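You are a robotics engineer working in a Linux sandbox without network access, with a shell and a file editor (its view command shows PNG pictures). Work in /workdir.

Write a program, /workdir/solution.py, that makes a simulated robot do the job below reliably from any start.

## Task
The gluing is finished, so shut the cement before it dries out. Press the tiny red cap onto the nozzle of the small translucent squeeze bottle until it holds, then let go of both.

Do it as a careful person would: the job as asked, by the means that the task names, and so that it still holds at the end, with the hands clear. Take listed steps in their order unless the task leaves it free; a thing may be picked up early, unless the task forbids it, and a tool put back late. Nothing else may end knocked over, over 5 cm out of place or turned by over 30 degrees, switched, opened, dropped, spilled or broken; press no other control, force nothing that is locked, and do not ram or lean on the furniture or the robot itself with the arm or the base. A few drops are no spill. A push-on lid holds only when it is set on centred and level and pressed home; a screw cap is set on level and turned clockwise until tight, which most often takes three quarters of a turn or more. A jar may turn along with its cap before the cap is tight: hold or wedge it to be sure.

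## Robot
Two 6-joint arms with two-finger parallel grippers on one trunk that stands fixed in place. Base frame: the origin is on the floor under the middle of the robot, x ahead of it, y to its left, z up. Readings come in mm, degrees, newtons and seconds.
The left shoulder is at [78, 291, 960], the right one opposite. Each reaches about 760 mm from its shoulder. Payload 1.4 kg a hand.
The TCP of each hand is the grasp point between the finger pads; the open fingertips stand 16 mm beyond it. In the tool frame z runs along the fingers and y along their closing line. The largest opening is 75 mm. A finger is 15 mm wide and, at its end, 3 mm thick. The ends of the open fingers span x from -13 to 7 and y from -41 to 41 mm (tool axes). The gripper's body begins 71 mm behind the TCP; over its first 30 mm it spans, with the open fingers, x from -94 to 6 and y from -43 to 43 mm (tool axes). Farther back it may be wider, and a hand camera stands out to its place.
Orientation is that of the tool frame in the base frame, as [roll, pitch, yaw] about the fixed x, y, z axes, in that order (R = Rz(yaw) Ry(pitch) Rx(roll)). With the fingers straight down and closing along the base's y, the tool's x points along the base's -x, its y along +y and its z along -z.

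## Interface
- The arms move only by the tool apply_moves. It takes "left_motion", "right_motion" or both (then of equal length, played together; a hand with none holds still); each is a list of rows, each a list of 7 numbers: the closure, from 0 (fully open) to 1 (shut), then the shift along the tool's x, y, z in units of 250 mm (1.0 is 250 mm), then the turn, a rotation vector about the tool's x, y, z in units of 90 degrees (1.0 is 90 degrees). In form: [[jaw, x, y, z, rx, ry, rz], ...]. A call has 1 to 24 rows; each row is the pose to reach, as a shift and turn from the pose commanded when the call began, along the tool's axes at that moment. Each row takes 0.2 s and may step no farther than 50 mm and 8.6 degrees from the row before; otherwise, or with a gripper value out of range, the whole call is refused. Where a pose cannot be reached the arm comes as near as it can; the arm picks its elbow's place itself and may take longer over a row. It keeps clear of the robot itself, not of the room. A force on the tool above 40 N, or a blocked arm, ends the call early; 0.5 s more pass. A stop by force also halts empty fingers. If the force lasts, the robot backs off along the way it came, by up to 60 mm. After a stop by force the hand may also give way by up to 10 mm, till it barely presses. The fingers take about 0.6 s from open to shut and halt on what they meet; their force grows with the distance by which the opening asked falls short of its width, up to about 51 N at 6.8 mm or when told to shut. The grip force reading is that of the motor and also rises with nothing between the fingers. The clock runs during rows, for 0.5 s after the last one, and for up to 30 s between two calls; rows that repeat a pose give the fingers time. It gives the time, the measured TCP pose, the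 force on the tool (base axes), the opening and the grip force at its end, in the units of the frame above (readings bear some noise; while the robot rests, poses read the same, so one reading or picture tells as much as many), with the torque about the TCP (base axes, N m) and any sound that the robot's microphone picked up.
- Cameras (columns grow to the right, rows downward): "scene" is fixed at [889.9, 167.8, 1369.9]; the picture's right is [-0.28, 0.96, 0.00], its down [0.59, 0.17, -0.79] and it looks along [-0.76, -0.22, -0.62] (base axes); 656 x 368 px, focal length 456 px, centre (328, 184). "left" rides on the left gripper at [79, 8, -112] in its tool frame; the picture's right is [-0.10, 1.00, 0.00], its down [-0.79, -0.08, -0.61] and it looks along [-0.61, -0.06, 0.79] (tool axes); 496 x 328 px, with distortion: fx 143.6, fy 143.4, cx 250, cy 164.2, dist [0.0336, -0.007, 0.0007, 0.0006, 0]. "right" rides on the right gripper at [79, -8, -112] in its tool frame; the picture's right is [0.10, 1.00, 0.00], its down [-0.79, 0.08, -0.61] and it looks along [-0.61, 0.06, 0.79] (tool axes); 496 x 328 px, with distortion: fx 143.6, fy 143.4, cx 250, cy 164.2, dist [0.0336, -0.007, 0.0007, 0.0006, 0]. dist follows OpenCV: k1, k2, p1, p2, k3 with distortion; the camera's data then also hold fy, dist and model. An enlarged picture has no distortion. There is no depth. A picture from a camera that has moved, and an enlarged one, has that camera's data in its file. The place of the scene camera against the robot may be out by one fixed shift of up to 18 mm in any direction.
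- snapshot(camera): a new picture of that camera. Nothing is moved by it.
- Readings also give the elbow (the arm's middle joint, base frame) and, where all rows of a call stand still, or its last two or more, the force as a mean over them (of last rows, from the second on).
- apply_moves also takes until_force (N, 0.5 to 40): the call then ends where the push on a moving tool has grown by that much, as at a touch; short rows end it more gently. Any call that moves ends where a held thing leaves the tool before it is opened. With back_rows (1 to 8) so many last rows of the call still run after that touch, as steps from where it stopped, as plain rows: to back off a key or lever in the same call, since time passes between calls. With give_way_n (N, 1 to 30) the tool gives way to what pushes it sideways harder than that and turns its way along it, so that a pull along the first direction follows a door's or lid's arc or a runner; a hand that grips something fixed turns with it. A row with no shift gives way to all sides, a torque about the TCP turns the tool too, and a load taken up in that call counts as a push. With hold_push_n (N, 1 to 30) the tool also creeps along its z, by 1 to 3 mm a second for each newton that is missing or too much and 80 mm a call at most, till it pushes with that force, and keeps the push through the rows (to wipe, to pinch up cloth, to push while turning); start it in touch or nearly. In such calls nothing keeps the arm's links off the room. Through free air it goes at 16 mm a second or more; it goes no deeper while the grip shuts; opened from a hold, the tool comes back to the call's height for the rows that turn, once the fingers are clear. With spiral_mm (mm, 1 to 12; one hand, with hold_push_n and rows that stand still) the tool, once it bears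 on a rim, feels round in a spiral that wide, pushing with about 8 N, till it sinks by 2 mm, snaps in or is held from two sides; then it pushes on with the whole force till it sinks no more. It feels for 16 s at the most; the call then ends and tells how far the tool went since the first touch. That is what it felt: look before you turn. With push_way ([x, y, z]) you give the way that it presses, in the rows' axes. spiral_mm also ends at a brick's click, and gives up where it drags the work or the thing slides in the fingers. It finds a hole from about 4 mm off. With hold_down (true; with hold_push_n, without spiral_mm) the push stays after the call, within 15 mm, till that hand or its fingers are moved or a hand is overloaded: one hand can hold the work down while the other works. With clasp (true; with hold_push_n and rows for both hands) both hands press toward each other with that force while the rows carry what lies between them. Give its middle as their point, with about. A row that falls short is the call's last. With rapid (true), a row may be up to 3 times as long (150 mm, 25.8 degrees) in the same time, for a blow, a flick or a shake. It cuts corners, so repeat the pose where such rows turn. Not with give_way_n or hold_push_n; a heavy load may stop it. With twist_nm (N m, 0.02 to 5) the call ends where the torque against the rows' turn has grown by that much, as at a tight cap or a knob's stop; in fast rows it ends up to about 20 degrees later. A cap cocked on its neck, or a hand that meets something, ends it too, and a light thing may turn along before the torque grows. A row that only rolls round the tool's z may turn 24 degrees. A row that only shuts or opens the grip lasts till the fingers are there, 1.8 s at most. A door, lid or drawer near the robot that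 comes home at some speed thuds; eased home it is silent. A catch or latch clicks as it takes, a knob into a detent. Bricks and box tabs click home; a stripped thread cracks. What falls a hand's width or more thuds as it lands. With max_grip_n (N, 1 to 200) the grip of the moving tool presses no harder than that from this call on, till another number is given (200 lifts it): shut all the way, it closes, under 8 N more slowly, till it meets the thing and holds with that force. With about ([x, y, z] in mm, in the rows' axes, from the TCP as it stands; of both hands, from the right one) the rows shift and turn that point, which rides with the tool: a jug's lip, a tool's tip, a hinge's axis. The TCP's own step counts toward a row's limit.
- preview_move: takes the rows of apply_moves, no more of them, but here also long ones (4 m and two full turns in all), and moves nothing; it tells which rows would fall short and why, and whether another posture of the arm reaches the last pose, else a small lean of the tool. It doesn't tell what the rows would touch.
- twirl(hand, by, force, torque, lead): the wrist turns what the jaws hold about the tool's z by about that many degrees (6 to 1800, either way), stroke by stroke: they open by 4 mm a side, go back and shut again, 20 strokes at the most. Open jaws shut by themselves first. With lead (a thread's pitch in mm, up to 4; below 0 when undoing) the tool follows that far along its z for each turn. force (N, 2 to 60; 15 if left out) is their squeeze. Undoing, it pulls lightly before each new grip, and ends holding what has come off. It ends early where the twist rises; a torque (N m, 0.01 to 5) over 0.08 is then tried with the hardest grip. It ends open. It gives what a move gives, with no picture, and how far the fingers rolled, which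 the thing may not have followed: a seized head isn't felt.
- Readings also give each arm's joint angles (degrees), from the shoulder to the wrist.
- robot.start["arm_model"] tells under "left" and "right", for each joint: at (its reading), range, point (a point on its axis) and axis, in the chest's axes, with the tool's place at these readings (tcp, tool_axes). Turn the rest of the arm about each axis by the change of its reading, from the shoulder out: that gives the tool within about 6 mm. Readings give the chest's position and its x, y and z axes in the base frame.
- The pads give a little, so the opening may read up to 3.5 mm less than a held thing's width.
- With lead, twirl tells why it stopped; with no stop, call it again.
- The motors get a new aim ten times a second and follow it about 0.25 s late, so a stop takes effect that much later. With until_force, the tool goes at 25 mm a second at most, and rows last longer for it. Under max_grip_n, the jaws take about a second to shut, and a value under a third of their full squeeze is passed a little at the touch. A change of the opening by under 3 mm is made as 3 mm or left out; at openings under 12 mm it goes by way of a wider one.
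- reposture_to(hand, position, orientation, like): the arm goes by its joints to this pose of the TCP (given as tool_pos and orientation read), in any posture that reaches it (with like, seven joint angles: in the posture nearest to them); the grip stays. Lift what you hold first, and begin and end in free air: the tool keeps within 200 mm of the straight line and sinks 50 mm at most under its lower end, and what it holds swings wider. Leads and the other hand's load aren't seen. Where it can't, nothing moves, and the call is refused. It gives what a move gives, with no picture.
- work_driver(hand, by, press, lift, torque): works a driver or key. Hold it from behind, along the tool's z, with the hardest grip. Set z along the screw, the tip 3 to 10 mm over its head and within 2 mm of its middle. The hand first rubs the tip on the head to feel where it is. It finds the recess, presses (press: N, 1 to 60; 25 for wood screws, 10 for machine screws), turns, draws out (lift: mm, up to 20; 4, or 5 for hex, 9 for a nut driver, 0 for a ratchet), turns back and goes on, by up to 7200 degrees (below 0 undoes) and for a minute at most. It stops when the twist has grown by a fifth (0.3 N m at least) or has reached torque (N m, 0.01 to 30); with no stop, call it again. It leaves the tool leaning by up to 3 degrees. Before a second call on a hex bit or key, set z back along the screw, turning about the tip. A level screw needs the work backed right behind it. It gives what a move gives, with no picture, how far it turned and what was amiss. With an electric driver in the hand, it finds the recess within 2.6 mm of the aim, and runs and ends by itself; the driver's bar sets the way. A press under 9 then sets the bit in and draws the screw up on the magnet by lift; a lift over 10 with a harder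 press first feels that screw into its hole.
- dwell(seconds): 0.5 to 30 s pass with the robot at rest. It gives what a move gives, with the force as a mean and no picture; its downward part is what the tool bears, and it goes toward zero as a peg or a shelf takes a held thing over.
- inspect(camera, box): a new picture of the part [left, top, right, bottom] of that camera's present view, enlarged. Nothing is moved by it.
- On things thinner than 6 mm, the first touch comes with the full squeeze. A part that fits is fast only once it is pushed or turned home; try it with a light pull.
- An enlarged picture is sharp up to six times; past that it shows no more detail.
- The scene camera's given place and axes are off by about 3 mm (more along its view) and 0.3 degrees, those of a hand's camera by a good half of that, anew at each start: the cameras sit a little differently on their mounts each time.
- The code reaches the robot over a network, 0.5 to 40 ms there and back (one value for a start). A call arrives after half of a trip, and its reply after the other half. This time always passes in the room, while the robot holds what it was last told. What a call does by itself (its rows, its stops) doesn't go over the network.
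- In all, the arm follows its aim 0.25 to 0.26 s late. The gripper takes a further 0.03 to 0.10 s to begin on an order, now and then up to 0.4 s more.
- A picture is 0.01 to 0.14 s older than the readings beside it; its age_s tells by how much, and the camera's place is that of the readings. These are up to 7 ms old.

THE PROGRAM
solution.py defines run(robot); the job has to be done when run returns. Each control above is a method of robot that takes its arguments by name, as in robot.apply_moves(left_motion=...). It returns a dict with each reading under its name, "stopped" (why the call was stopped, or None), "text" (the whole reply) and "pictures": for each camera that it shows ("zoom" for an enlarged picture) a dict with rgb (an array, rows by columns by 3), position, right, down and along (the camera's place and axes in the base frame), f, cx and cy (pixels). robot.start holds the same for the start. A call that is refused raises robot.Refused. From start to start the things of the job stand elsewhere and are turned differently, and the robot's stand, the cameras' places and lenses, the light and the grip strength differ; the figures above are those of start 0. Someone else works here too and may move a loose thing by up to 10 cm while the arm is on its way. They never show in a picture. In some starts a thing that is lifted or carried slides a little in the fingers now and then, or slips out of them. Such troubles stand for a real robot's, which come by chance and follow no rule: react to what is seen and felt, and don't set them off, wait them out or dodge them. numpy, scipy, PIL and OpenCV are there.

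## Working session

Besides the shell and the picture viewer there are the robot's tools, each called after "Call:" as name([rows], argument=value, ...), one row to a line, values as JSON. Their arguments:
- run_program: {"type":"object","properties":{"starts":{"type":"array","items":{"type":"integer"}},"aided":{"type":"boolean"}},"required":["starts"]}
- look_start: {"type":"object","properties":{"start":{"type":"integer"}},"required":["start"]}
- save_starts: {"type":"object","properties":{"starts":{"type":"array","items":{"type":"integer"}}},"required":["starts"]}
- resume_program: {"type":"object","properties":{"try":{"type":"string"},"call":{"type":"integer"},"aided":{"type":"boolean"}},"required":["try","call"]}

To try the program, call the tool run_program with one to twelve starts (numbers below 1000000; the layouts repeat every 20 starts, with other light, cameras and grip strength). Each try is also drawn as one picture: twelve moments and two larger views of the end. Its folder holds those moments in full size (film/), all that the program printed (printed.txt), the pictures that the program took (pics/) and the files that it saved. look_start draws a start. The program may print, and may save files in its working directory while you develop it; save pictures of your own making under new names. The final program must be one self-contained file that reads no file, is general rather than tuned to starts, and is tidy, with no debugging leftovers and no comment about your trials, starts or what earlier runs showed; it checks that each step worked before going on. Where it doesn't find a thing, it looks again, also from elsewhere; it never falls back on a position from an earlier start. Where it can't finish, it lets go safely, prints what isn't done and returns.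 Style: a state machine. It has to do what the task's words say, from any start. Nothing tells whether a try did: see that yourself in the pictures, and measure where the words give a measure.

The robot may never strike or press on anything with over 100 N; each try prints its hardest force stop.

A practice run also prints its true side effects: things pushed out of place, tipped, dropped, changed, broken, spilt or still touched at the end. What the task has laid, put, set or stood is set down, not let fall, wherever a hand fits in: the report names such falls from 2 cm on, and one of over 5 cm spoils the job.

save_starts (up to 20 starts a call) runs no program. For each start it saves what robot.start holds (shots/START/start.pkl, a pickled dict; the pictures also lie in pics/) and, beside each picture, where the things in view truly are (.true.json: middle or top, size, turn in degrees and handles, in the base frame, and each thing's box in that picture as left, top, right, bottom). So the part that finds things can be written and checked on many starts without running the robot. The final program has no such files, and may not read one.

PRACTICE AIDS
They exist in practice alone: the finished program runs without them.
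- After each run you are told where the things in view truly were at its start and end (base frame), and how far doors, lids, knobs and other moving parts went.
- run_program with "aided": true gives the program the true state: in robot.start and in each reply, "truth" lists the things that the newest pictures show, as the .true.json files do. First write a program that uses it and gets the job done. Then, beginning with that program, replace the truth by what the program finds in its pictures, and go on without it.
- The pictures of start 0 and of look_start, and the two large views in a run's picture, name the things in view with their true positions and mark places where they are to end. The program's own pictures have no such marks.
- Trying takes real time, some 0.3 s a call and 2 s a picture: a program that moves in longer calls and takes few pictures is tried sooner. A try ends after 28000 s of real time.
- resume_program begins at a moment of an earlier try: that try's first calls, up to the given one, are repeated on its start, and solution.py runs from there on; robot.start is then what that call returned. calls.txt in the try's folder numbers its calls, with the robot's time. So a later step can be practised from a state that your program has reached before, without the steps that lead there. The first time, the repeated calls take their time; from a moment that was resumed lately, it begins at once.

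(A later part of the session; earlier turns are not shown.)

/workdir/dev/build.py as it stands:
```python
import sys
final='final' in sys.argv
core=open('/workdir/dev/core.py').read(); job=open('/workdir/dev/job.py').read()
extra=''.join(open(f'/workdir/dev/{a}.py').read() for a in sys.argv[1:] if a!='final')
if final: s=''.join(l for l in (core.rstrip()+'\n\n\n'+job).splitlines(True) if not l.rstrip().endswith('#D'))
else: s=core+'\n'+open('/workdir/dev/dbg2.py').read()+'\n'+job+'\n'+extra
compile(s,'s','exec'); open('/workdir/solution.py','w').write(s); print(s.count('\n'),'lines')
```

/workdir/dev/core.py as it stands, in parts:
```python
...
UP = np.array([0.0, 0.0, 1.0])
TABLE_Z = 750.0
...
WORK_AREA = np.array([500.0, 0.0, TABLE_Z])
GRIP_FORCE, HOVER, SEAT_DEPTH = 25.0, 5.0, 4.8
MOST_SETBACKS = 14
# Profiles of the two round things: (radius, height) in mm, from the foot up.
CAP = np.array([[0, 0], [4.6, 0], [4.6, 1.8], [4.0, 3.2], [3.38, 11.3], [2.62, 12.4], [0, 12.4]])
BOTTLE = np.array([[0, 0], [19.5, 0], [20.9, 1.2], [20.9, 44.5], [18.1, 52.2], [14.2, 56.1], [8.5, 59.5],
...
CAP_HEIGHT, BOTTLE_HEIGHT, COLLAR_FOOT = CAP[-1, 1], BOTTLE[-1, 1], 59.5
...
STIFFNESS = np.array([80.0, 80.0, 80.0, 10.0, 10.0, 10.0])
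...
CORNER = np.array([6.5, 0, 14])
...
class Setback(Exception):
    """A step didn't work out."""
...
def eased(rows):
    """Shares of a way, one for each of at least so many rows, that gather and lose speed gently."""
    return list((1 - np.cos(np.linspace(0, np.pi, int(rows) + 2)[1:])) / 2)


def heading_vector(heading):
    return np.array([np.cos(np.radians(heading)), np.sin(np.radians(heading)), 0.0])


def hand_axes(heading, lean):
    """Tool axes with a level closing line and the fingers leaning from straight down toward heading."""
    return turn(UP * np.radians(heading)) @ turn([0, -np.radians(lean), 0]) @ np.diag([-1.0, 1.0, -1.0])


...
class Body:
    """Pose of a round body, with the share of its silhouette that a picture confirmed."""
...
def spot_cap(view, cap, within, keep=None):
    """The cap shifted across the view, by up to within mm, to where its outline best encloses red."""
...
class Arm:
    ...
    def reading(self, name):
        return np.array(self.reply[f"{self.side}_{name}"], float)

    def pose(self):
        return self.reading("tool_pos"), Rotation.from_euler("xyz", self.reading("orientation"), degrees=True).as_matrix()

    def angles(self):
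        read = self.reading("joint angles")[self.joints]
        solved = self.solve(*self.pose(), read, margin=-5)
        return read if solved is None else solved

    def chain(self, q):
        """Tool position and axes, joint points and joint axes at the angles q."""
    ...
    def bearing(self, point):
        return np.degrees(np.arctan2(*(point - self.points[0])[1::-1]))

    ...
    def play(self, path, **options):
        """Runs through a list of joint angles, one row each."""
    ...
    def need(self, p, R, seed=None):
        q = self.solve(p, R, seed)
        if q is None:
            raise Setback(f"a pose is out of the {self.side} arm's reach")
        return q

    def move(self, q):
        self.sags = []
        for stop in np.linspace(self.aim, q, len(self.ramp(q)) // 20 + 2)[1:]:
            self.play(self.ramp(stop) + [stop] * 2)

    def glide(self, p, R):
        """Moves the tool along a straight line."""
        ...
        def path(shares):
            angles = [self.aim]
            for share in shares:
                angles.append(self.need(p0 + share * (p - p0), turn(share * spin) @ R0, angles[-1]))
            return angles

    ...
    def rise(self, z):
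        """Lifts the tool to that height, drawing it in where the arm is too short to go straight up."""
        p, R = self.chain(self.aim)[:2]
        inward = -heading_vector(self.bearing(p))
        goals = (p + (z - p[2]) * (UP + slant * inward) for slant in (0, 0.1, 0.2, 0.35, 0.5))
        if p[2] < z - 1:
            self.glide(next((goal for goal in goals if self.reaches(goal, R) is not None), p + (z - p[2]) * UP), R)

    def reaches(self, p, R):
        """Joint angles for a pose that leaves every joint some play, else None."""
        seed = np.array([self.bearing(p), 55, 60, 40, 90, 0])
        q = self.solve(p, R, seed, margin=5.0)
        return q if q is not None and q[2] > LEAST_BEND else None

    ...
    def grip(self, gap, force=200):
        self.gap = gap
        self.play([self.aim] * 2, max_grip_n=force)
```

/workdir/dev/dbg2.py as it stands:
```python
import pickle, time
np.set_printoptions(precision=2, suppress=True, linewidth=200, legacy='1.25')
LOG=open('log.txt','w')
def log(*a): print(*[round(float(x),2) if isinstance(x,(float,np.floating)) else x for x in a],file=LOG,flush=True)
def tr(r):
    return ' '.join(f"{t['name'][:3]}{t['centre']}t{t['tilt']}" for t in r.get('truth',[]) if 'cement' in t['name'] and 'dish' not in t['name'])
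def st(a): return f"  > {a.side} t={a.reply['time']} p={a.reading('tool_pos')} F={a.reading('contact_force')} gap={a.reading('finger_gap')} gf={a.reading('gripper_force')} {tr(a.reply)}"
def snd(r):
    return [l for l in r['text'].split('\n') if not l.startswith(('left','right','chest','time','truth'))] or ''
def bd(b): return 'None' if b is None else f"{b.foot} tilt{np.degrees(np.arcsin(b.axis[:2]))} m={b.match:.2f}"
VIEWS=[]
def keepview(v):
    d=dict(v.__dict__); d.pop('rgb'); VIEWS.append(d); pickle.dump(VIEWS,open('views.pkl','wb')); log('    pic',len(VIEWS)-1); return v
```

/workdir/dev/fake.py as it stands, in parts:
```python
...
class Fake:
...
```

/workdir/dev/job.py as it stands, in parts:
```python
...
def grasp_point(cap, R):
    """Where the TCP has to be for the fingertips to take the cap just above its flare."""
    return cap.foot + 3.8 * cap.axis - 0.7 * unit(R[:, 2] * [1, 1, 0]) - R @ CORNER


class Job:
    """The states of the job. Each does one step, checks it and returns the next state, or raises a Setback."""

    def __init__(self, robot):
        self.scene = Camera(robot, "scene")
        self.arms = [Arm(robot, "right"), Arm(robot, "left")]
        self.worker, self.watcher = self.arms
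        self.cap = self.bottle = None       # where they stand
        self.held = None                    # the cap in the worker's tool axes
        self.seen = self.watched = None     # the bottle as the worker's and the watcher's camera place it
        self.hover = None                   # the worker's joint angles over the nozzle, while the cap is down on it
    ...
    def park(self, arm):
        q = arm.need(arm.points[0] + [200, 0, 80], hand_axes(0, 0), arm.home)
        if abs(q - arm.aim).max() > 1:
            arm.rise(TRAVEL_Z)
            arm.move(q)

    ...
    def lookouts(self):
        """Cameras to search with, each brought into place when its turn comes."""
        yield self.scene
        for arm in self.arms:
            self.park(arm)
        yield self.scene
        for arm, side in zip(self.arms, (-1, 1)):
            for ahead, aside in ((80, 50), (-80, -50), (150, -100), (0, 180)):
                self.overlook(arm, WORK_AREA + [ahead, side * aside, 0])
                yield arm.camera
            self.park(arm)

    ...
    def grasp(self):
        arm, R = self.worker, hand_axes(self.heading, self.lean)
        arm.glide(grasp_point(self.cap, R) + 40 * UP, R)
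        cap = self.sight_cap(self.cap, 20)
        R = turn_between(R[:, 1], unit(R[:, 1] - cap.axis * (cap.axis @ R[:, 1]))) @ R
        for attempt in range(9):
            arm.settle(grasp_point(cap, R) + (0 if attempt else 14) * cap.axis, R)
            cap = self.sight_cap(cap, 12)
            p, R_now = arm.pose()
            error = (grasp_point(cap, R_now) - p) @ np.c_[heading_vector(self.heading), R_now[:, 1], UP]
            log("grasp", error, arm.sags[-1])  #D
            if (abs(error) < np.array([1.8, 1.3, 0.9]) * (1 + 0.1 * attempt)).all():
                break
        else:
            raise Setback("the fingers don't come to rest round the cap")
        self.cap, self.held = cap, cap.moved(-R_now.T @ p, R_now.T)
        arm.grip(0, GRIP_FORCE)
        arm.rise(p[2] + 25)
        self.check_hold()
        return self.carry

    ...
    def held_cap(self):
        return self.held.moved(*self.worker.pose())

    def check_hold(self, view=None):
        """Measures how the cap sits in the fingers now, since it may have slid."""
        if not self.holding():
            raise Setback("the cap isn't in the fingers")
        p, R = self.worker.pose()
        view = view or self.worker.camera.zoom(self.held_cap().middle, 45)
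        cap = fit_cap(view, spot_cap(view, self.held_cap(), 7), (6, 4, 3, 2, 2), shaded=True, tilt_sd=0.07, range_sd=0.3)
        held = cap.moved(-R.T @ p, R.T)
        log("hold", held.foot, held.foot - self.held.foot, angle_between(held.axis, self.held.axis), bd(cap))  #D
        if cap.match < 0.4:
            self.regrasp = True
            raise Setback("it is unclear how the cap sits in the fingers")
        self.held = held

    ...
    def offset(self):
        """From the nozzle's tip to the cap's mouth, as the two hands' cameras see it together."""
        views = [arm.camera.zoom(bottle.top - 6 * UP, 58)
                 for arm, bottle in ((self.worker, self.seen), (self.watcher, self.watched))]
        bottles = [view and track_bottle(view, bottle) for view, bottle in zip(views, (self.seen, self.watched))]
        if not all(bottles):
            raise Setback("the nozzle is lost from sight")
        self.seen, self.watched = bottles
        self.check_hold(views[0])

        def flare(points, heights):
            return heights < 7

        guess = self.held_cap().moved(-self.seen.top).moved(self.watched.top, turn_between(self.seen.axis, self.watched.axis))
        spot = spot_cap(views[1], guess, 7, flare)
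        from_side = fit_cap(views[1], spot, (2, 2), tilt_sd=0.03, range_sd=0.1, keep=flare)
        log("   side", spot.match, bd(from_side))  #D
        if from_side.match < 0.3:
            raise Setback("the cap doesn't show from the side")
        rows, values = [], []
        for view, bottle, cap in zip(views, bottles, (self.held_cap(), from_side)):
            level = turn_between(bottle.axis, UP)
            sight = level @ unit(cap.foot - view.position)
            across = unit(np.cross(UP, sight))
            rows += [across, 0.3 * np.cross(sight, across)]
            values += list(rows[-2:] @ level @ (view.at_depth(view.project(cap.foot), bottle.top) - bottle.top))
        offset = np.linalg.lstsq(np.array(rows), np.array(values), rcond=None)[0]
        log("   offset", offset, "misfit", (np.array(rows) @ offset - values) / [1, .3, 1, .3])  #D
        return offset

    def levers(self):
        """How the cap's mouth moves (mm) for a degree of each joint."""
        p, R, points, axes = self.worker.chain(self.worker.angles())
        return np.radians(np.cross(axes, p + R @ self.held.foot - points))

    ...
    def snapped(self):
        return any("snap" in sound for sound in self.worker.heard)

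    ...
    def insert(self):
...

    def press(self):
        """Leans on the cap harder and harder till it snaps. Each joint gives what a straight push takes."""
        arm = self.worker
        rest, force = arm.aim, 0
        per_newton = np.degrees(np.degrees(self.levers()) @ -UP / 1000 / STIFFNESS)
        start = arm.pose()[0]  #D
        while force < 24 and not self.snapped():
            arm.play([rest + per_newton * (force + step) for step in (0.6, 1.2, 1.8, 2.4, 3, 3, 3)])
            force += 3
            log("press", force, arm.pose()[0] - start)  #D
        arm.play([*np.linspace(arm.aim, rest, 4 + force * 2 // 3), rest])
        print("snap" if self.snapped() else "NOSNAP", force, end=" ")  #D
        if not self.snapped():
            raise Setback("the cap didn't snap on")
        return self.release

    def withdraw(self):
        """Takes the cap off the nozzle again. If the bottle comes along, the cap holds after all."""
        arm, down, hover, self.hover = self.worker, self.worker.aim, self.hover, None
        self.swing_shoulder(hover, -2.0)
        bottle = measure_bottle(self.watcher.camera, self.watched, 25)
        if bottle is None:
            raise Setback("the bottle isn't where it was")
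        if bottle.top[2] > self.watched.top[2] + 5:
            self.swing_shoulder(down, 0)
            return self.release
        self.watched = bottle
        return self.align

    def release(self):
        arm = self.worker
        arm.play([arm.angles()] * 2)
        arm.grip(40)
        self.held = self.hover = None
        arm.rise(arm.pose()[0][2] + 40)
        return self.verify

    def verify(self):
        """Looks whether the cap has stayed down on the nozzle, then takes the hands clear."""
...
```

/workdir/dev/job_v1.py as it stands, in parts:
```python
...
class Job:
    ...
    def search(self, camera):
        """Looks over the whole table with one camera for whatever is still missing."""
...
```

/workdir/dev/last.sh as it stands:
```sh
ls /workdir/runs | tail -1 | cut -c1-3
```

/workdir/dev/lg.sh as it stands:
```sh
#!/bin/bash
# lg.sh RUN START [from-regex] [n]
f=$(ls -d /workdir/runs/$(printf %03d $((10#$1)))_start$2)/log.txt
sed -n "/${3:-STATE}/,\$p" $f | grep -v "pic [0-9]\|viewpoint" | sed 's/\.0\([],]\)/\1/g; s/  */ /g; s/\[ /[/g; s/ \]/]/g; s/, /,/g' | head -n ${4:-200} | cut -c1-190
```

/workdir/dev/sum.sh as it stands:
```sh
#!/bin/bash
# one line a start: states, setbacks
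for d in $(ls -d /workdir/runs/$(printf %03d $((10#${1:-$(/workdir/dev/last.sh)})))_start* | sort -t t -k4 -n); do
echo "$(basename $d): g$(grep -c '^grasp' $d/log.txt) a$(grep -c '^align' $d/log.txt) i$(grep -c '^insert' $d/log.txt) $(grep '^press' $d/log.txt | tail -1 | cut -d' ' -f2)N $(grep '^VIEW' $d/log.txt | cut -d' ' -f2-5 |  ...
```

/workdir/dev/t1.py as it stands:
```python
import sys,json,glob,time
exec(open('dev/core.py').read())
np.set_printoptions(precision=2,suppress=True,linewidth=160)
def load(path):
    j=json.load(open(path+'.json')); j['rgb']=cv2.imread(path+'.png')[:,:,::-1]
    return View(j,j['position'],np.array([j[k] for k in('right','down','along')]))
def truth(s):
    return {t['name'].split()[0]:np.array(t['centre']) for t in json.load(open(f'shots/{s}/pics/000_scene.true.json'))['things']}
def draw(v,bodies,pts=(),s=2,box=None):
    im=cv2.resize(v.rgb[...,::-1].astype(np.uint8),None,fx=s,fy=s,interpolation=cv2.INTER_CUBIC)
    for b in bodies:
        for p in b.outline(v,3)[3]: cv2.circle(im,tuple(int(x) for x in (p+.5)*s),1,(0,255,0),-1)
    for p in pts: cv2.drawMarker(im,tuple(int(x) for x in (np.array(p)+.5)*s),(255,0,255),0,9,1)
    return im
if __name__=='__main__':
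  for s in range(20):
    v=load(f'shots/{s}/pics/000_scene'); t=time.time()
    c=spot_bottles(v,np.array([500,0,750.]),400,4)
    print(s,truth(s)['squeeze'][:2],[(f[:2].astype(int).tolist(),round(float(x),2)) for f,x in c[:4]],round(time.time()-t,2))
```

View /tmp/a.png

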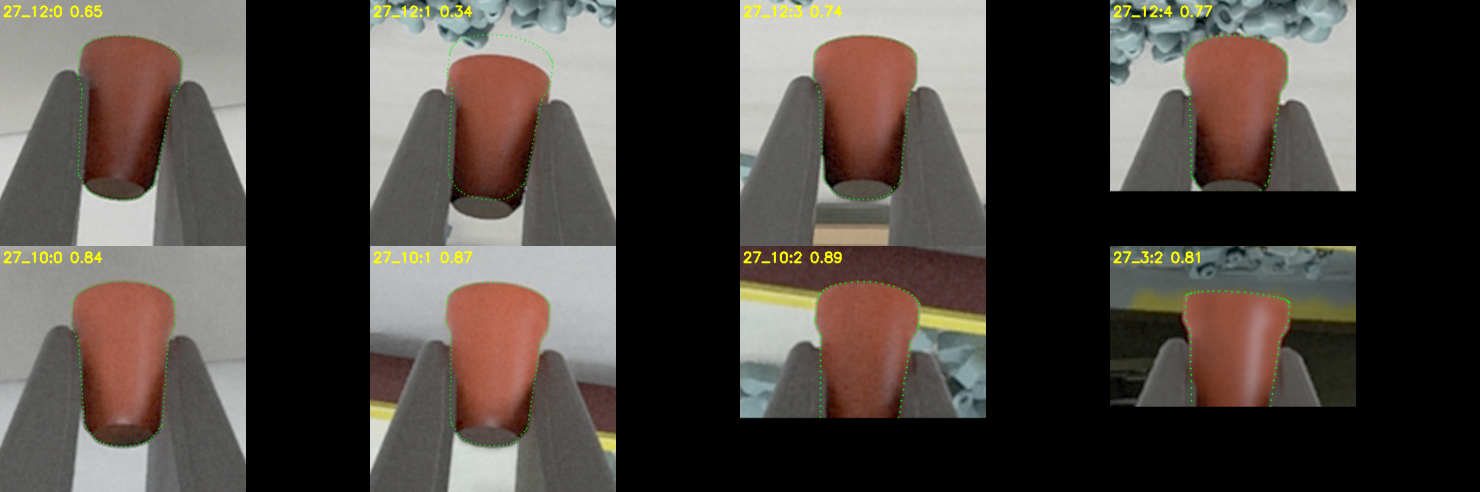

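```bash
cd /workdir; grep -l "blocked" runs/*/log.txt runs/*/printed.txt 2>/dev/null| tr '\n' ' '; echo; for f in runs/0*/log.txt; do grep "^press" $f | tail -1 | cut -d' ' -f2; done | sort | uniq -c; cat > dev/g4.py <<'E'
exec(open('dev/t1.py').read().split("if __name__")[0]); exec(open('dev/job.py').read()); sys.path.insert(0,'dev'); from fake import Fake
job=Job(Fake(3)); arm=job.arms[0]
for p,lean in (([557,14,836],52),([531,-107,838],28),([363,56,850],34),([467,4,836],34),([600,0,836],46),([630,-60,836],52),([620,-20,836],49)):
    p=np.array(p,float); R=hand_axes(arm.bearing(p),lean); q=arm.reaches(p,R)
    if q is None: print('no'); continue
    at,R,pts,axes=arm.chain(q); lev=np.radians(np.cross(axes,at+R@np.array([7,0,17])-pts))
    pn=np.degrees(np.degrees(lev)@-UP/1000/STIFFNESS)
    p2,R2=arm.chain(q+9*pn)[:2]
    print(p,lean,q,9*pn,p2-p,np.linalg.norm(p2-p).round(1),np.degrees(Rotation.from_matrix(R2@R.T).magnitude()).round(1))
E
python3 dev/g4.py
```

```text
runs/017_start10/log.txt runs/027_start3/log.txt 
      1 27
      3 6
     10 9
[557.  14. 836.] 52 [32.28 45.26 88.8  -6.06 90.    0.  ] [ 0.    3.72  2.51  8.84 -0.    0.  ] [-47.72 -30.16 -71.33] 91.0 15.1
[ 531. -107.  838.] 28 [22.28 42.16 81.27 28.58 90.    0.01] [ 0.    3.16  2.02  3.91 -0.    0.  ] [-33.15 -13.58 -39.94] 53.7 9.1
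[363.  56. 850.] 34 [ 49.61  28.6  103.04  14.36  90.     0.01] [ 0.    2.91  2.09  5.24 -0.    0.  ] [-26.49 -31.14 -39.54] 56.9 10.2
[467.   4. 836.] 34 [36.76 37.88 91.37 16.75 90.    0.01] [ 0.    3.17  2.12  5.24 -0.    0.  ] [-33.87 -25.31 -43.94] 61.0 10.5
[600.   0. 836.] 46 [29.05 54.65 67.18 12.17 90.    0.  ] [ 0.    3.9   2.51  7.72 -0.    0.  ] [-46.42 -25.8  -70.01] 87.9 14.1
[630. -60. 836.] 52 [22.83 51.56 76.94 -0.5  90.    0.  ] [ 0.    3.91  2.58  8.84 -0.    0.  ] [-52.3  -22.03 -76.16] 95.0 15.3
[620. -20. 836.] 49 [26.56 54.85 68.66  7.5  90.    0.  ] [ 0.    3.96  2.57  8.29 -0.    0.  ] [-49.3  -24.66 -74.36] 92.6 14.8
```

```bash
cd /workdir; grep -B9 -A3 -m1 "blocked" runs/017_start10/log.txt | grep -v pic | cut -c1-330; grep "^plan" runs/017_start10/log.txt; for f in runs/0*/log.txt; do grep -q "^press" $f && echo $(dirname $f | cut -c6-) $(grep "^plan" $f | tail -1| tr -s ' ' | cut -c1-50) $(grep -B1 "^press" $f | grep -o "F=\[[^]]*\]\|snap" | tr -s ' '); done
```

```text
press 15 [-3.2 -3.2 -7.6]
  > right t=58.6 p=[352.6  33.7 850. ] F=[ 0.2 -0.2 17.9] gap=6.8 gf=22.9 squ[363.0, 30.0, 791.0]t0 red[363.0, 29.0, 833.0]t10  
press 18 [-4.3 -3.9 -8.8]
  > right t=60.5 p=[351.3  31.8 847.6] F=[-0.5  0.7 21.7] gap=6.8 gf=23.2 squ[363.0, 30.0, 791.0]t1 red[362.0, 28.0, 832.0]t10  
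press 21 [ -5.6  -5.8 -11.2]
  > right t=62.4 p=[350.3  31.3 844.8] F=[-0.5  1.8 22.8] gap=6.8 gf=23.1 squ[363.0, 30.0, 791.0]t1 red[362.0, 28.0, 832.0]t9  
press 24 [ -6.6  -6.3 -14. ]
  > right t=64.4 p=[348.7  29.9 841.5] F=[ 0.4  2.7 25.9] gap=7.0 gf=23.3 squ[363.0, 29.0, 791.0]t1 red[362.0, 27.0, 832.0]t7  
press 27 [ -8.2  -7.7 -17.3]
  > right t=66.8 p=[357.6  39.6 855.4] F=[-1.8 -1.7  7.3] gap=7.0 gf=24.5 squ[365.0, 31.0, 792.0]t3 red[366.0, 32.0, 834.0]t9 ['stops so far: 1', 'stopped in row 7 (right hand): the arm was blocked; the commanded pose is now the measured one'] stopped in row 7 (right hand): the arm was blocked; the commanded pose is now the meas
plan (0.0, 0, 20.845165914542072, 34, 0, 156.46591245537778)
016_start0 plan (0.0, 0, 27.04492580926756, 34, 0, 144.376307 F=[-1.6 -2.8 6.1] F=[ 0.8 -0.2 11.1] snap
016_start2 plan (0.0, 0, 25.39070295364415, 34, 0, 36.8894318 F=[-1.4 -0.9 5.9] F=[1.9 1.7 7.9] snap
017_start10 plan (0.0, 0, 20.845165914542072, 34, 0, 156.46591 F=[-2.2 -1.1 5.3] F=[-0.8 -0.8 8. ] F=[ 0.4 -0.3 11.2] F=[-0.7 0.6 12.3] F=[ 0.6 1.6 16.1] F=[ 0.2 -0.2 17.9] F=[-0.5 0.7 21.7] F=[-0.5 1.8 22.8] F=[ 0.4 2.7 25.9]
017_start11 plan (0.0, 0, 23.987991657830324, 34, 0, 84.726487 F=[-2.5 -1.8 5.4] F=[-1.9 -2.2 7.7] F=[-1.6 -0.5 10.4] snap
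017_start6 plan (0.0, 0, 25.59130210799088, 34, 0, 63.3954068 F=[-2.1 -1.3 4.2] F=[-0.3 -0.9 8. ] F=[-0.1 -0.7 10.9] snap
017_start7 plan (0.0, 0, 31.64282659752287, 34, 0, 30.6179704 F=[-1.3 -1.8 4.6] F=[0.3 0.7 7.6] F=[-0.1 -0.2 9.8] snap
017_start8 plan (3.6, 0, 22.381523900999216, 52, 0, 32.962345 F=[-2.2 -0.4 3.9] F=[-0.9 0.1 7.2] F=[-3. -1.3 10.2] snap
027_start10 plan [ 0.2 0. 20.85 34. 0. 156.54 64.64 109.99] F=[-2.5 -2.9 4.8] F=[-1.5 -1.4 7.7] F=[-0.6 0.6 10.8] snap
027_start12 plan [ 0.2 0. 18.66 34. 0. 94.41 82.77 90.08] F=[-1.7 -0.6 5.3] F=[0.3 0.7 9.7] F=[-1.6 -1.3 10.3] snap
027_start13 plan [ 5.84 0. 8.98 22. -10. 13.5 60.18 76.45] F=[-2.7 -0.1 5.9] F=[-4.4 -1.6 7.8] F=[-4.1 -0.7 10.2] snap
027_start15 plan [ 3.04 0. 30.73 28. 10. 18.25 46.66 79.57] F=[-1.8 -1.7 4.7] F=[-2.2 -0.1 7.8] F=[ 0.1 0.1 11.5] snap
027_start3 plan [ 9.41 0. 78.39 52. 50. 16.63 44.47 84.47] F=[-2.8 -1.5 5.2] F=[-2.7 -1.2 7.8]
027_start4 plan [ 0.2 0. 31.2 34. 0. 132.35 77.35 60.27] F=[-0.8 -0.2 6.3] F=[0.4 0.6 7.3] F=[-0.9 -1.2 9.5] snap
027_start5 plan [ 0.2 0. 18.72 34. 0. 180.57 80.74 100.7 ] F=[-3.1 -3.6 5. ] F=[-2.5 -2.4 8.1] F=[-0.5 -0.1 10.6] snap
```

```bash
cd /workdir; cat > dev/x6.py <<'E'
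def run(robot):
    job = Job(robot); arm = job.worker
    job.park(job.watcher); arm.gap = 7
    for lean, r, step, rows in ((52, 560, 3, 0), (52, 560, 1.5, 0), (52, 560, 3, 1), (34, 520, 3, 0), (52, 560, 6, 0)):
        heading = 18
        R = hand_axes(heading, lean); p = arm.points[0] * [1, 1, 0] + r * heading_vector(heading) + UP * 760 - R @ CORNER
        arm.move(arm.need(p + 60 * UP, R)); arm.glide(p - 12 * UP, R)
        job.held = Body(CAP, CORNER)
        rest, force = arm.aim, 0
        per_newton = np.degrees(np.degrees(job.levers()) @ -UP / 1000 / STIFFNESS)
        start = arm.pose()[0]; out = []
        try:
            while force < 17:
                arm.play([rest + per_newton * (force + step * k) for k in ((0.2, 0.4, 0.6, 0.8, 1, 1, 1) if not rows else (0.2, 0.4, 0.6, 0.8, 1))] if step < 6 else [rest + per_newton * (force + step * k / 10) for k in (1,2,3,4,5,6,7,8,9,10,10,10)])
                force += step
                out.append(f"{force}:{arm.reading('contact_force')[2]}/{np.linalg.norm(arm.pose()[0] - start):.1f}")
            arm.play([*np.linspace(arm.aim, rest, 16), rest])
        except Setback as e:
            out.append('BLOCK ' + arm.reply['stopped'][:40])
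        print(lean, step, rows, per_newton, *out)
        arm.rise(830)
E
python3 dev/build.py x6
```

```text
1118 lines
```

Call:
run_program(starts=[3])

```text
start 3: the program ran to its end; ended at 93 s after 42 calls; force stops 0; side effects: none; picture: runs/028_start3/film.png
truly, at the start (base frame, mm): squeeze bottle of plastic cement middle [556.0, 19.0, 791.0], turned 150.0 degrees; square yellow-rimmed tray middle [504.0, 381.0, 760.0], turned -42.0 degrees; red cap of the cement bottle middle [608.0, -14.0, 756.0], turned -45.0 degrees
truly, at the end (base frame, mm): squeeze bottle of plastic cement middle [556.0, 19.0, 791.0], turned 150.0 degrees; red cap of the cement bottle middle [608.0, -14.0, 756.0], turned -45.0 degrees; clear cement dish middle [797.0, 101.0, 753.0], turned -45.0 degrees; square yellow-rimmed tray middle [504.0, 381.0, 760.0], turned -42.0 degrees
52 3 0 [ 0.    0.39  0.25  0.98 -0.    0.  ] 3:2.6/18.2 6:6.6/19.2 9:8.9/20.2 BLOCK stopped in row 7 (right hand): the arm w
52 1.5 0 [ 0.    0.38  0.24  0.94  0.   -0.  ] 1.5:2.6/8.9 3.0:3.4/9.4 4.5:5.7/10.0 6.0:6.5/10.4 7.5:7.3/11.0 9.0:8.9/11.4 10.5:10.2/12.1 BLOCK stopped in row 7 (right hand): the arm w
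52 3 1 [0.   0.38 0.24 0.93 0.   0.  ] 3:2.9/8.8 6:6.0/10.0 9:9.6/11.1 BLOCK stopped in row 5 (right hand): the arm w
34 3 0 [ 0.    0.35  0.21  0.54  0.   -0.  ] 3:2.9/6.4 6:6.7/7.4 9:9.4/8.2 12:13.1/8.9 15:15.4/10.7 18:17.4/11.4
52 6 0 [ 0.    0.38  0.24  0.94 -0.    0.  ] 6:6.7/10.7 BLOCK stopped in row 12 (right hand): the arm
```

```bash
cd /workdir; cat > dev/x6.py <<'E'
def run(robot):
    job = Job(robot); arm = job.worker
    job.park(job.watcher); arm.gap = 7
    for lean, r in ((52, 560), (34, 520), (46, 640)):
        heading = 18
        R = hand_axes(heading, lean); p = arm.points[0] * [1, 1, 0] + r * heading_vector(heading) + UP * 750 - R @ CORNER
        arm.move(arm.need(p + 60 * UP, R)); arm.glide(p - 8 * UP, R)
        job.held = Body(CAP, CORNER)
        rest = arm.aim
        per_newton = np.degrees(np.degrees(job.levers()) @ -UP / 1000 / STIFFNESS)
        start = arm.pose()[0]; out = []
        try:
            for peak in (3, 6, 9, 12, 15, 19):
                arm.play([rest + per_newton * (3 + (peak - 3) * k) for k in eased(10) + [1, 1] + [1 - s for s in eased(10)]])
                out.append(f"{peak}:{arm.reading('contact_force')}/{arm.pose()[0] - start}\n")
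        except Setback as e:
            out.append('BLOCK ' + arm.reply['stopped'][:40])
        print(lean, per_newton, *out)
        arm.rise(830)
E
python3 dev/build.py x6
```

```text
1116 lines
```

Call:
run_program(starts=[3])

```text
start 3: the program ran to its end; ended at 127 s after 29 calls; force stops 0; side effects: none; picture: runs/029_start3/film.png
truly, at the start (base frame, mm): squeeze bottle of plastic cement middle [556.0, 19.0, 791.0], turned 150.0 degrees; square yellow-rimmed tray middle [504.0, 381.0, 760.0], turned -42.0 degrees; red cap of the cement bottle middle [608.0, -14.0, 756.0], turned -45.0 degrees
truly, at the end (base frame, mm): squeeze bottle of plastic cement middle [556.0, 19.0, 791.0], turned 150.0 degrees; red cap of the cement bottle middle [608.0, -14.0, 756.0], turned -45.0 degrees; plain-headed moulding middle [723.0, 126.0, 754.0], turned -20.0 degrees; clear cement dish middle [797.0, 101.0, 753.0], turned -45.0 degrees; square yellow-rimmed tray middle [504.0, 381.0, 760.0], turned -42.0 degrees; gas lighter middle [932.0, 149.0, 755.0], turned 157.0 degrees
52 [ 0.    0.39  0.24  0.97 -0.   -0.  ] 3:[ 0.8 -0.1  4.2]/[-5.6 -1.  -7.8]
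 6:[-7.2 -1.4  6.1]/[-5.5 -2.1 -8.2]
 9:[-1.   0.   5.4]/[-5.5 -1.2 -8. ]
 12:[-3.1 -1.2  4.7]/[-5.3 -1.7 -8.1]
 15:[-1.3 -1.4  4.1]/[-5.8  0.  -8.1]
 19:[-1.7 -0.6  3.8]/[-5.3 -1.2 -8. ]

34 [ 0.    0.36  0.22  0.59  0.   -0.  ] 3:[-0.6  0.3  4.1]/[-4.3 -1.  -6.1]
 6:[-0.8 -0.6  5.3]/[-4.3 -0.7 -6.2]
 9:[-2.1 -1.3  5. ]/[-4.4 -0.5 -6.2]
 12:[ 0.  -0.9  4.9]/[-4.3 -0.8 -6.1]
 15:[-1.5  0.   4.9]/[-4.4 -0.6 -6.1]
 19:[1.5 0.7 4.2]/[-4.2 -0.9 -6. ]

46 [ 0.    0.45  0.27  0.86 -0.   -0.  ] 3:[-2.4 -0.3  5. ]/[ -5.6  -1.9 -10.9]
 6:[-3.9 -1.7  4.2]/[ -5.8  -1.4 -11. ]
 9:[-3.7 -1.9  4.4]/[ -5.8  -1.6 -11.2]
 12:[-3.9 -0.5  4.9]/[ -5.7  -1.4 -10.9]
 15:[1.3 1.1 4.7]/[ -5.7  -1.7 -10.9]
 19:[-6.3 -1.2  4.9]/[ -5.8  -1.5 -11.1]
```

```bash
cd /workdir
python3 - <<'E'
import re
c=open('dev/core.py').read()
c=c.replace("CAP = np.array([[0, 0], [4.6, 0], [4.6, 1.8], [4.0, 3.2], [3.38, 11.3], [2.62, 12.4], [0, 12.4]])","CAP = np.array([[0, 0], [4.54, 0], [4.54, 1.78], [3.95, 3.16], [3.34, 11.15], [2.59, 12.24], [0, 12.24]])")
open('dev/core.py','w').write(c)
j=open('dev/job.py').read()
j=j.replace("3.8 * cap.axis - 0.7 * unit","3.8 * cap.axis - 1.0 * unit")
j=j.replace('''        yield self.scene
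        for arm in self.arms:
            self.park(arm)
        yield self.scene
''','''        for arm in self.arms:
            self.park(arm)
        yield self.scene
''')
j=j.replace('''        arm.grip(0, GRIP_FORCE)
''','''        arm.play([arm.aim] * 6)  #D
        arm.grip(0, TOUCH_FORCE)
        arm.grip(0, GRIP_FORCE)
''')
j=j.replace('''

class Job:''','''

def flare(points, heights):
    """Picks the part of the cap's outline that stands out of the fingers."""
    return heights < 7


class Job:''')
j=j.replace('''
        def flare(points, heights):
            return heights < 7

''','')
j=j.replace("spot_cap(view, self.held_cap(), 7), (6, 4, 3, 2, 2)","spot_cap(view, self.held_cap(), 7, flare), (6, 4, 3, 2, 2)")
j=j.replace("bottle.top - 6 * UP, 58)","bottle.top - 3 * UP, 62)")
a=j.index('    def press(self):'); b=j.index('    def withdraw(self):')
j=j[:a]+'''    def press(self):
        """Presses and relaxes, harder each time, till the cap snaps. Each joint gives what a straight push takes."""
        arm, rest = self.worker, self.worker.aim
        per_newton = np.degrees(np.degrees(self.levers()) @ -UP / 1000 / STIFFNESS)
        start = arm.pose()[0]  #D
        for force in (7, 10, 13, 17, 22):
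            push = np.r_[force * np.array(eased(10) + [1]), force + (1.5 - force) * np.array(eased(10) + [1])]
            arm.play([rest + per_newton * newtons for newtons in push])
            log("press", force, arm.pose()[0] - start)  #D
            if self.snapped():
                return self.release
        arm.move(rest)
        raise Setback("the cap didn't snap on")

'''+j[b:]
j=j.replace('''        arm.play([arm.angles()] * 2)
        arm.grip(40)
        self.held = self.hover = None
        arm.rise(arm.pose()[0][2] + 40)
''','''        arm.grip(40)
        hover, self.held, self.hover = self.hover, None, None
        if hover is not None:
            arm.move(hover)
        arm.rise(TABLE_Z + BOTTLE_HEIGHT + 50)
''')
open('dev/job.py','w').write(j)
c=open('dev/core.py').read()
c=c.replace("GRIP_FORCE, HOVER, SEAT_DEPTH = 25.0, 5.0, 4.8","TOUCH_FORCE, GRIP_FORCE = 5.0, 25.0\nHOVER, SEAT_DEPTH = 5.0, 4.8")
open('dev/core.py','w').write(c)
E
grep -n "flare" dev/job.py; python3 dev/build.py
```

```text
71:    """Where the TCP has to be for the fingertips to take the cap just above its flare."""
75:def flare(points, heights):
252:        cap = fit_cap(view, spot_cap(view, self.held_cap(), 7, flare), (6, 4, 3, 2, 2), shaded=True, tilt_sd=0.07, range_sd=0.3)
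343:        spot = spot_cap(views[1], guess, 7, flare)
344:        from_side = fit_cap(views[1], spot, (2, 2), tilt_sd=0.03, range_sd=0.1, keep=flare)
1099 lines
```

Call:
run_program(starts=[9,19,60,61,62,63,66,67,68,71,74,76], aided=true)

```text
start 9: the program ran to its end; ended at 162 s after 112 calls; force stops 0; side effects: none; picture: runs/030_start9/film.png
truly, at the start (base frame, mm): squeeze bottle of plastic cement middle [613.0, 101.0, 791.0], turned 117.0 degrees; square yellow-rimmed tray middle [504.0, 310.0, 760.0], turned -42.0 degrees; red cap of the cement bottle middle [608.0, -85.0, 756.0], turned -45.0 degrees
truly, at the end (base frame, mm): squeeze bottle of plastic cement middle [612.0, 101.0, 791.0], turned 117.0 degrees; square yellow-rimmed tray middle [504.0, 310.0, 760.0], turned -42.0 degrees; red cap of the cement bottle middle [612.0, 101.0, 834.0], turned -36.0 degrees; sponge middle [375.0, 658.0, 769.0]
truly, parts that move: thumb key of the lighter slides from 0 (shut) to 5 (open) mm: -0 at the start, -0 to -0 on the way, -0 at the end
Setback in insert: the nozzle is lost from sight.
Setback in insert: the nozzle is lost from sight.
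Setback in align: the cap doesn't show from the side.
The cap is on the bottle.

start 19: the program ran to its end; ended at 83 s after 61 calls; force stops 0; side effects: none; picture: runs/030_start19/film.png
truly, at the start (base frame, mm): squeeze bottle of plastic cement middle [435.0, -76.0, 791.0], turned -91.0 degrees; square yellow-rimmed tray middle [469.0, 275.0, 760.0], turned -42.0 degrees
truly, at the end (base frame, mm): squeeze bottle of plastic cement middle [435.0, -76.0, 791.0], turned -91.0 degrees; square yellow-rimmed tray middle [469.0, 275.0, 760.0], turned -42.0 degrees; red cap of the cement bottle middle [435.0, -76.0, 834.0], turned -36.0 degrees; sponge middle [339.0, 622.0, 769.0]; mobile phone middle [612.0, 429.0, 754.0], turned 23.0 degrees
The cap is on the bottle.

start 60: the program ran to its end; ended at 90 s after 59 calls; force stops 0; side effects: none; picture: runs/030_start60/film.png
truly, at the start (base frame, mm): squeeze bottle of plastic cement middle [337.0, 43.0, 791.0], turned 175.0 degrees; square yellow-rimmed tray middle [469.0, 346.0, 760.0], turned -42.0 degrees; red cap of the cement bottle middle [573.0, -49.0, 756.0], turned -45.0 degrees
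truly, at the end (base frame, mm): squeeze bottle of plastic cement middle [337.0, 43.0, 791.0], turned 175.0 degrees; red cap of the cement bottle middle [337.0, 43.0, 834.0], turned -21.0 degrees; square yellow-rimmed tray middle [469.0, 346.0, 760.0], turned -42.0 degrees
The cap is on the bottle.

start 61: the program ran to its end; ended at 85 s after 61 calls; force stops 0; side effects: none; picture: runs/030_start61/film.png
truly, at the start (base frame, mm): squeeze bottle of plastic cement middle [409.0, -22.0, 791.0], turned 127.0 degrees; red cap of the cement bottle middle [573.0, -49.0, 756.0], turned -45.0 degrees; square yellow-rimmed tray middle [469.0, 346.0, 760.0], turned -42.0 degrees
truly, at the end (base frame, mm): squeeze bottle of plastic cement middle [410.0, -22.0, 791.0], turned 126.0 degrees; square yellow-rimmed tray middle [469.0, 346.0, 760.0], turned -42.0 degrees; red cap of the cement bottle middle [410.0, -22.0, 834.0], turned -33.0 degrees
The cap is on the bottle.

start 62: the program ran to its end; ended at 80 s after 54 calls; force stops 0; side effects: none; picture: runs/030_start62/film.png
truly, at the start (base frame, mm): squeeze bottle of plastic cement middle [475.0, 1.0, 791.0], turned -86.0 degrees; square yellow-rimmed tray middle [469.0, 346.0, 760.0], turned -42.0 degrees; red cap of the cement bottle middle [573.0, -49.0, 756.0], turned -45.0 degrees
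truly, at the end (base frame, mm): squeeze bottle of plastic cement middle [476.0, 2.0, 791.0], turned -86.0 degrees; square yellow-rimmed tray middle [469.0, 346.0, 760.0], turned -42.0 degrees; red cap of the cement bottle middle [476.0, 2.0, 834.0], turned -36.0 degrees
truly, parts that move: thumb key of the lighter slides from 0 (shut) to 5 (open) mm: -0 at the start, -0 to -0 on the way, -0 at the end
The cap is on the bottle.

start 63: the program ran to its end; ended at 106 s after 66 calls; force stops 0; side effects: none; picture: runs/030_start63/film.png
truly, at the start (base frame, mm): squeeze bottle of plastic cement middle [556.0, 18.0, 791.0], turned 150.0 degrees; red cap of the cement bottle middle [608.0, -14.0, 756.0], turned -45.0 degrees
truly, at the end (base frame, mm): squeeze bottle of plastic cement middle [557.0, 19.0, 791.0], turned 150.0 degrees; square yellow-rimmed tray middle [504.0, 381.0, 760.0], turned -42.0 degrees; red cap of the cement bottle middle [557.0, 19.0, 834.0], turned -98.0 degrees
The cap is on the bottle.

start 66: the program ran to its end; ended at 84 s after 54 calls; force stops 0; side effects: none; picture: runs/030_start66/film.png
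truly, at the start (base frame, mm): squeeze bottle of plastic cement middle [414.0, -19.0, 791.0], turned -83.0 degrees; red cap of the cement bottle middle [537.0, -85.0, 756.0], turned -45.0 degrees; square yellow-rimmed tray middle [433.0, 311.0, 760.0], turned -42.0 degrees
truly, at the end (base frame, mm): squeeze bottle of plastic cement middle [414.0, -19.0, 791.0], turned -83.0 degrees; square yellow-rimmed tray middle [433.0, 311.0, 760.0], turned -42.0 degrees; red cap of the cement bottle middle [414.0, -19.0, 834.0], turned -31.0 degrees; sponge middle [304.0, 658.0, 769.0]; mobile phone middle [577.0, 464.0, 754.0], turned 23.0 degrees
The cap is on the bottle.

start 67: the program ran to its end; ended at 97 s after 64 calls; force stops 0; side effects: none; picture: runs/030_start67/film.png
truly, at the start (base frame, mm): squeeze bottle of plastic cement middle [419.0, 18.0, 791.0], turned 110.0 degrees; red cap of the cement bottle middle [573.0, 21.0, 756.0], turned -45.0 degrees; square yellow-rimmed tray middle [469.0, 417.0, 760.0], turned -42.0 degrees
truly, at the end (base frame, mm): squeeze bottle of plastic cement middle [420.0, 18.0, 791.0], turned 110.0 degrees; square yellow-rimmed tray middle [469.0, 417.0, 760.0], turned -42.0 degrees; red cap of the cement bottle middle [420.0, 18.0, 834.0], turned -35.0 degrees
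truly, parts that move: thumb key of the lighter slides from 0 (shut) to 5 (open) mm: -0 at the start, -0 to -0 on the way, -0 at the end
The cap is on the bottle.

start 68: the program ran to its end; ended at 93 s after 62 calls; force stops 0; side effects: none; picture: runs/030_start68/film.png
truly, at the start (base frame, mm): squeeze bottle of plastic cement middle [639.0, 30.0, 791.0], turned 175.0 degrees; square yellow-rimmed tray middle [539.0, 346.0, 760.0], turned -42.0 degrees; red cap of the cement bottle middle [643.0, -49.0, 756.0], turned -45.0 degrees
truly, at the end (base frame, mm): squeeze bottle of plastic cement middle [640.0, 30.0, 791.0], turned 175.0 degrees; square yellow-rimmed tray middle [539.0, 346.0, 760.0], turned -42.0 degrees
The cap is on the bottle.

start 71: the program ran to its end; ended at 80 s after 56 calls; force stops 0; side effects: none; picture: runs/030_start71/film.png
truly, at the start (base frame, mm): squeeze bottle of plastic cement middle [384.0, -9.0, 791.0], turned 61.0 degrees; square yellow-rimmed tray middle [433.0, 311.0, 760.0], turned -42.0 degrees; red cap of the cement bottle middle [537.0, -85.0, 756.0], turned -45.0 degrees
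truly, at the end (base frame, mm): squeeze bottle of plastic cement middle [385.0, -8.0, 791.0], turned 61.0 degrees; square yellow-rimmed tray middle [433.0, 311.0, 760.0], turned -42.0 degrees; red cap of the cement bottle middle [385.0, -8.0, 834.0], turned -31.0 degrees; sponge middle [304.0, 658.0, 769.0]; mobile phone middle [577.0, 464.0, 754.0], turned 23.0 degrees
The cap is on the bottle.

start 74: the program ran to its end; ended at 77 s after 54 calls; force stops 0; side effects: none; picture: runs/030_start74/film.png
truly, at the start (base frame, mm): squeeze bottle of plastic cement middle [512.0, -7.0, 791.0], turned -169.0 degrees; red cap of the cement bottle middle [537.0, -85.0, 756.0], turned -45.0 degrees; square yellow-rimmed tray middle [433.0, 310.0, 760.0], turned -42.0 degrees
truly, at the end (base frame, mm): squeeze bottle of plastic cement middle [512.0, -7.0, 791.0], turned -169.0 degrees; square yellow-rimmed tray middle [433.0, 310.0, 760.0], turned -42.0 degrees; red cap of the cement bottle middle [512.0, -7.0, 834.0], turned -47.0 degrees; sponge middle [304.0, 658.0, 769.0]; mobile phone middle [577.0, 464.0, 754.0], turned 23.0 degrees
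truly, parts that move: thumb key of the lighter slides from 0 (shut) to 5 (open) mm: -0 at the start, -0 to -0 on the way, -0 at the end
The cap is on the bottle.

start 76: the program ran to its end; ended at 88 s after 63 calls; force stops 0; side effects: none; picture: runs/030_start76/film.png
truly, at the start (base frame, mm): squeeze bottle of plastic cement middle [523.0, -14.0, 791.0], turned 145.0 degrees; red cap of the cement bottle middle [537.0, -85.0, 756.0], turned -45.0 degrees; square yellow-rimmed tray middle [433.0, 311.0, 760.0], turned -42.0 degrees
truly, at the end (base frame, mm): squeeze bottle of plastic cement middle [527.0, -12.0, 791.0], turned 145.0 degrees; square yellow-rimmed tray middle [433.0, 311.0, 760.0], turned -42.0 degrees; red cap of the cement bottle middle [527.0, -12.0, 834.0], turned -44.0 degrees; sponge middle [304.0, 658.0, 769.0]; mobile phone middle [577.0, 464.0, 754.0], turned 23.0 degrees
Setback in release: the right arm stopped short.
The cap is on the bottle.
```

```bash
cd /workdir; dev/sum.sh 30; cat > dev/g1.py <<'E'
import glob,re,sys,numpy as np
np.set_printoptions(precision=1,suppress=True)
for f in sorted(glob.glob(sys.argv[1]+'/log.txt')):
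    L=[l for l in open(f) if l.startswith(('  >','grasp','hold','plan'))]
    P=lambda l:np.array(re.search(r'p=\[(.*?)\]',l).group(1).split(),float)
    H=[np.array(l[6:].split(']')[0].split(),float) for l in L if l.startswith('hold')]
    for i,l in enumerate(L):
        if l.startswith('plan'): pl=l[6:].strip(' ]\n').split()
        if l.startswith('grasp') and i+3<len(L) and L[i+1].startswith('  >') and not L[i+2].startswith('grasp'):
                print(f.split('/')[1][9:],'l',pl[3],'err',l[6:].split(']')[0]+']','drift',*[P(L[i+k])-P(L[i-1]) for k in (1,2,3)],*[re.search(r'gap=\S+ gf=\S+',L[i+k]).group(0).replace('gap=','').replace(' gf=','/') for k in (2,3)],H[0],H[-1]-H[0], min(float(x.split('m=')[1]) for x in L if x.startswith('hold')))
E
python3 dev/g1.py 'runs/030*' | sed 's/  */ /g;s/\[ /[/g' | cut -c1-200; dev/lg.sh 30 76 "STATE press" 12 | cut -c1-250; grep -m1 -o "stopped in[^']*" runs/030_start76/log.txt;  dev/lg.sh 30 9 "STATE insert" 14
```

```text
030_start19: g3 a2 i1 7N 23,85,50,32  0.53   
030_start60: g3 a3 i1 10N 23,85,50,32  0.7   
030_start61: g2 a4 i1 7N 23,85,50,32  0.5   
030_start62: g2 a2 i1 7N 23,85,50,32 23,100,50,32  0.32   
030_start63: g4 a4 i1 10N 23,85,38,32 23,100,38,32  0.64   
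030_start66: g2 a2 i1 10N 23,85,50,32  0.65   
030_start67: g4 a2 i1 10N 23,85,50,32 23,100,50,32  0.55   
030_start68: g4 a3 i1 7N 23,85,38,45 23,100,28,58  0.92   
030_start71: g2 a3 i1 7N 23,85,50,32  0.24   
030_start74: g2 a2 i1 7N 23,85,50,32 23,100,50,32  0.36   
030_start76: g3 a4 i1 7N 23,85,50,32 23,100,38,32  0.4   the right arm stopped short;
030_start9: g3 a11 i1 10N 23,85,38,45 23,85,38,45 23,100,28,58 23,70,38,45  0.36   the nozzle is lost from sight;the nozzle is lost from sight;the cap doesn't show from the side;
19 l 34. err [0.51 -0.03 0.05] drift [-0.2 0. -0.2] [-1.4 -0.7 -1.4] [-1.1 -0.6 -1.2] 7.5/17.5 7.2/44.0 [5.5 -0. 16.8] [-0.4 0. 0.5] 0.62
60 l 34. err [0.02 0.22 -0.9 ] drift [0. 0. -0.1] [0.1 0.1 -0.7] [0.1 0. -0.7] 6.8/35.5 6.8/36.2 [7.9 -0. 18.1] [0.1 -0. -0.2] 0.62
61 l 34. err [1.17 0.63 -0.84] drift [0. -0.1 -0.1] [0.1 0. -0.1] [0.2 -0.3 -0.1] 6.8/9.0 6.5/23.8 [7. -0. 18.9] [-0.1 -0. 0.2] 0.68
62 l 34. err [0.68 0.33 0.61] drift [0. -0.1 0. ] [-0.5 -0.5 -0.8] [-0.6 -0.6 -0.8] 6.7/31.0 6.7/30.7 [5.7 -0.2 17. ] [-0.2 -0. 0.6] 0.52
63 l 52. err [0.75 -1.13 0.49] drift [0.1 0.1 0.1] [0.5 0. 1.3] [0.5 0. 1.3] 6.9/40.9 6.9/40.8 [8.6 -0.2 17.5] [0.3 0. -0.1] 0.65
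66 l 34. err [0.67 0.73 0.1 ] drift [-0.2 0.3 -0.2] [-0.3 0.4 -0.3] [-0.3 0.4 -0.3] 7.0/30.1 7.0/30.5 [6.8 -0.3 17.6] [-0.2 0.1 0.2] 0.61
67 l 34. err [0.47 0.04 0.41] drift [0. 0. 0.] [0.8 0.4 0.4] [0.8 0.4 0.3] 7.0/40.2 7.0/40.4 [7.9 -0. 17.8] [-0. 0. 0.] 0.7
68 l 49. err [-0.88 -1.34 -0.71] drift [-0.2 0.5 0.1] [-0.6 0.8 0.2] [-0.6 0.8 0.1] 6.7/29.5 6.7/29.3 [9.4 -0.3 16.9] [0.1 0. 0. ] 0.56
71 l 34. err [1.11 0.49 -0.21] drift [-0.1 0. 0. ] [-0.5 -0.3 -0.6] [-0.5 -0.3 -0.7] 6.5/39.9 6.5/40.7 [6. -0.2 17.9] [-0.4 0. 0.5] 0.54
74 l 34. err [0.48 -0.22 -0.61] drift [0.1 0. 0. ] [0.4 0.3 0.5] [0.3 0.2 0.4] 6.2/32.5 6.2/31.6 [7.8 -0.1 18.5] [-0.1 -0. 0.3] 0.64
76 l 38. err [0.43 0.78 -0.74] drift [0. -0.1 -0.1] [-0.1 0. -0.1] [-0.1 0. -0.1] 6.9/34.5 6.9/34.7 [7.7 -0. 18.2] [0. -0. -0.1] 0.68
9 l 52. err [-0.57 -0.12 0.28] drift [-0.1 0.1 -0.2] [-0.1 0.3 -0.2] [-0.1 0.3 -0.2] 7.1/31.3 7.1/31.7 [8.8 -0.1 16.3] [1.2 0.1 1.4] 0.57
STATE press
 > right t=69.4 p=[519.4 -8.9 854.5] F=[-1.4 -2. 3.4] gap=6.9 gf=34.3 squ[524,-14,792]t0 red[524,-13,834]t1 ['heard: snap'] 
press 7 [0.5 0.3 -1.7]
STATE release
 > right t=70.7 p=[520. -8.6 856.1] F=[-1.5 -0.6 0.3] gap=39.9 gf=0.1 squ[527,-12,791]t0 red[527,-12,834]t0 
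SETBACK the right arm stopped short
STATE recover
STATE release
 > right t=71.6 p=[520. -8.6 856.1] F=[-0.4 -0.8 0.1] gap=39.9 gf=0.1 squ[527,-12,791]t0 red[527,-12,834]t0 
 > right t=72.8 p=[506.4 -17.6 835.] F=[5.7 2.8 -0.5] gap=39.9 gf=0.0 squ[527,-12,791]t0 red[527,-12,834]t0 
 > right t=74.1 p=[506.1 -17.5 849.3] F=[0.4 -0.3 -2.2] gap=39.9 gf=0.0 squ[527,-12,791]t0 red[527,-12,834]t0 
STATE verify
STATE insert
 > left t=67.5 p=[601.7 102.3 856.9] F=[-2.9 0.6 2.7] gap=6.6 gf=29.5 squ[613,101,791]t0 red[613,101,836]t3 
 track 0.37 [615.73 92.23 761.72] tilt[-2.32 4.7] m=0.35
 track 0.61 [625.65 120.08 774.03] tilt[-5.12 -6.43] m=0.75
 bore 0.1 [0.74 -0.56]
SETBACK the nozzle is lost from sight
STATE recover
STATE withdraw
 > left t=71.1 p=[604.3 101.9 874.1] F=[1.3 -1. -1.1] gap=6.6 gf=29.2 squ[613,101,791]t0 red[615,100,851]t5 
 bottle right 0.89 [624.96 119.08 774.3] tilt[-4.67 -6.31] m=0.95
 bore 0.24 [0.4 -0.34]
STATE align
pose tilt 0 lean 58.84
 > left t=73.9 p=[603.7 103.5 876.2] F=[-3.3 0.2 0.7] gap=6.6 gf=28.8 squ[613,101,791]t0 red[615,102,854]t5 
```

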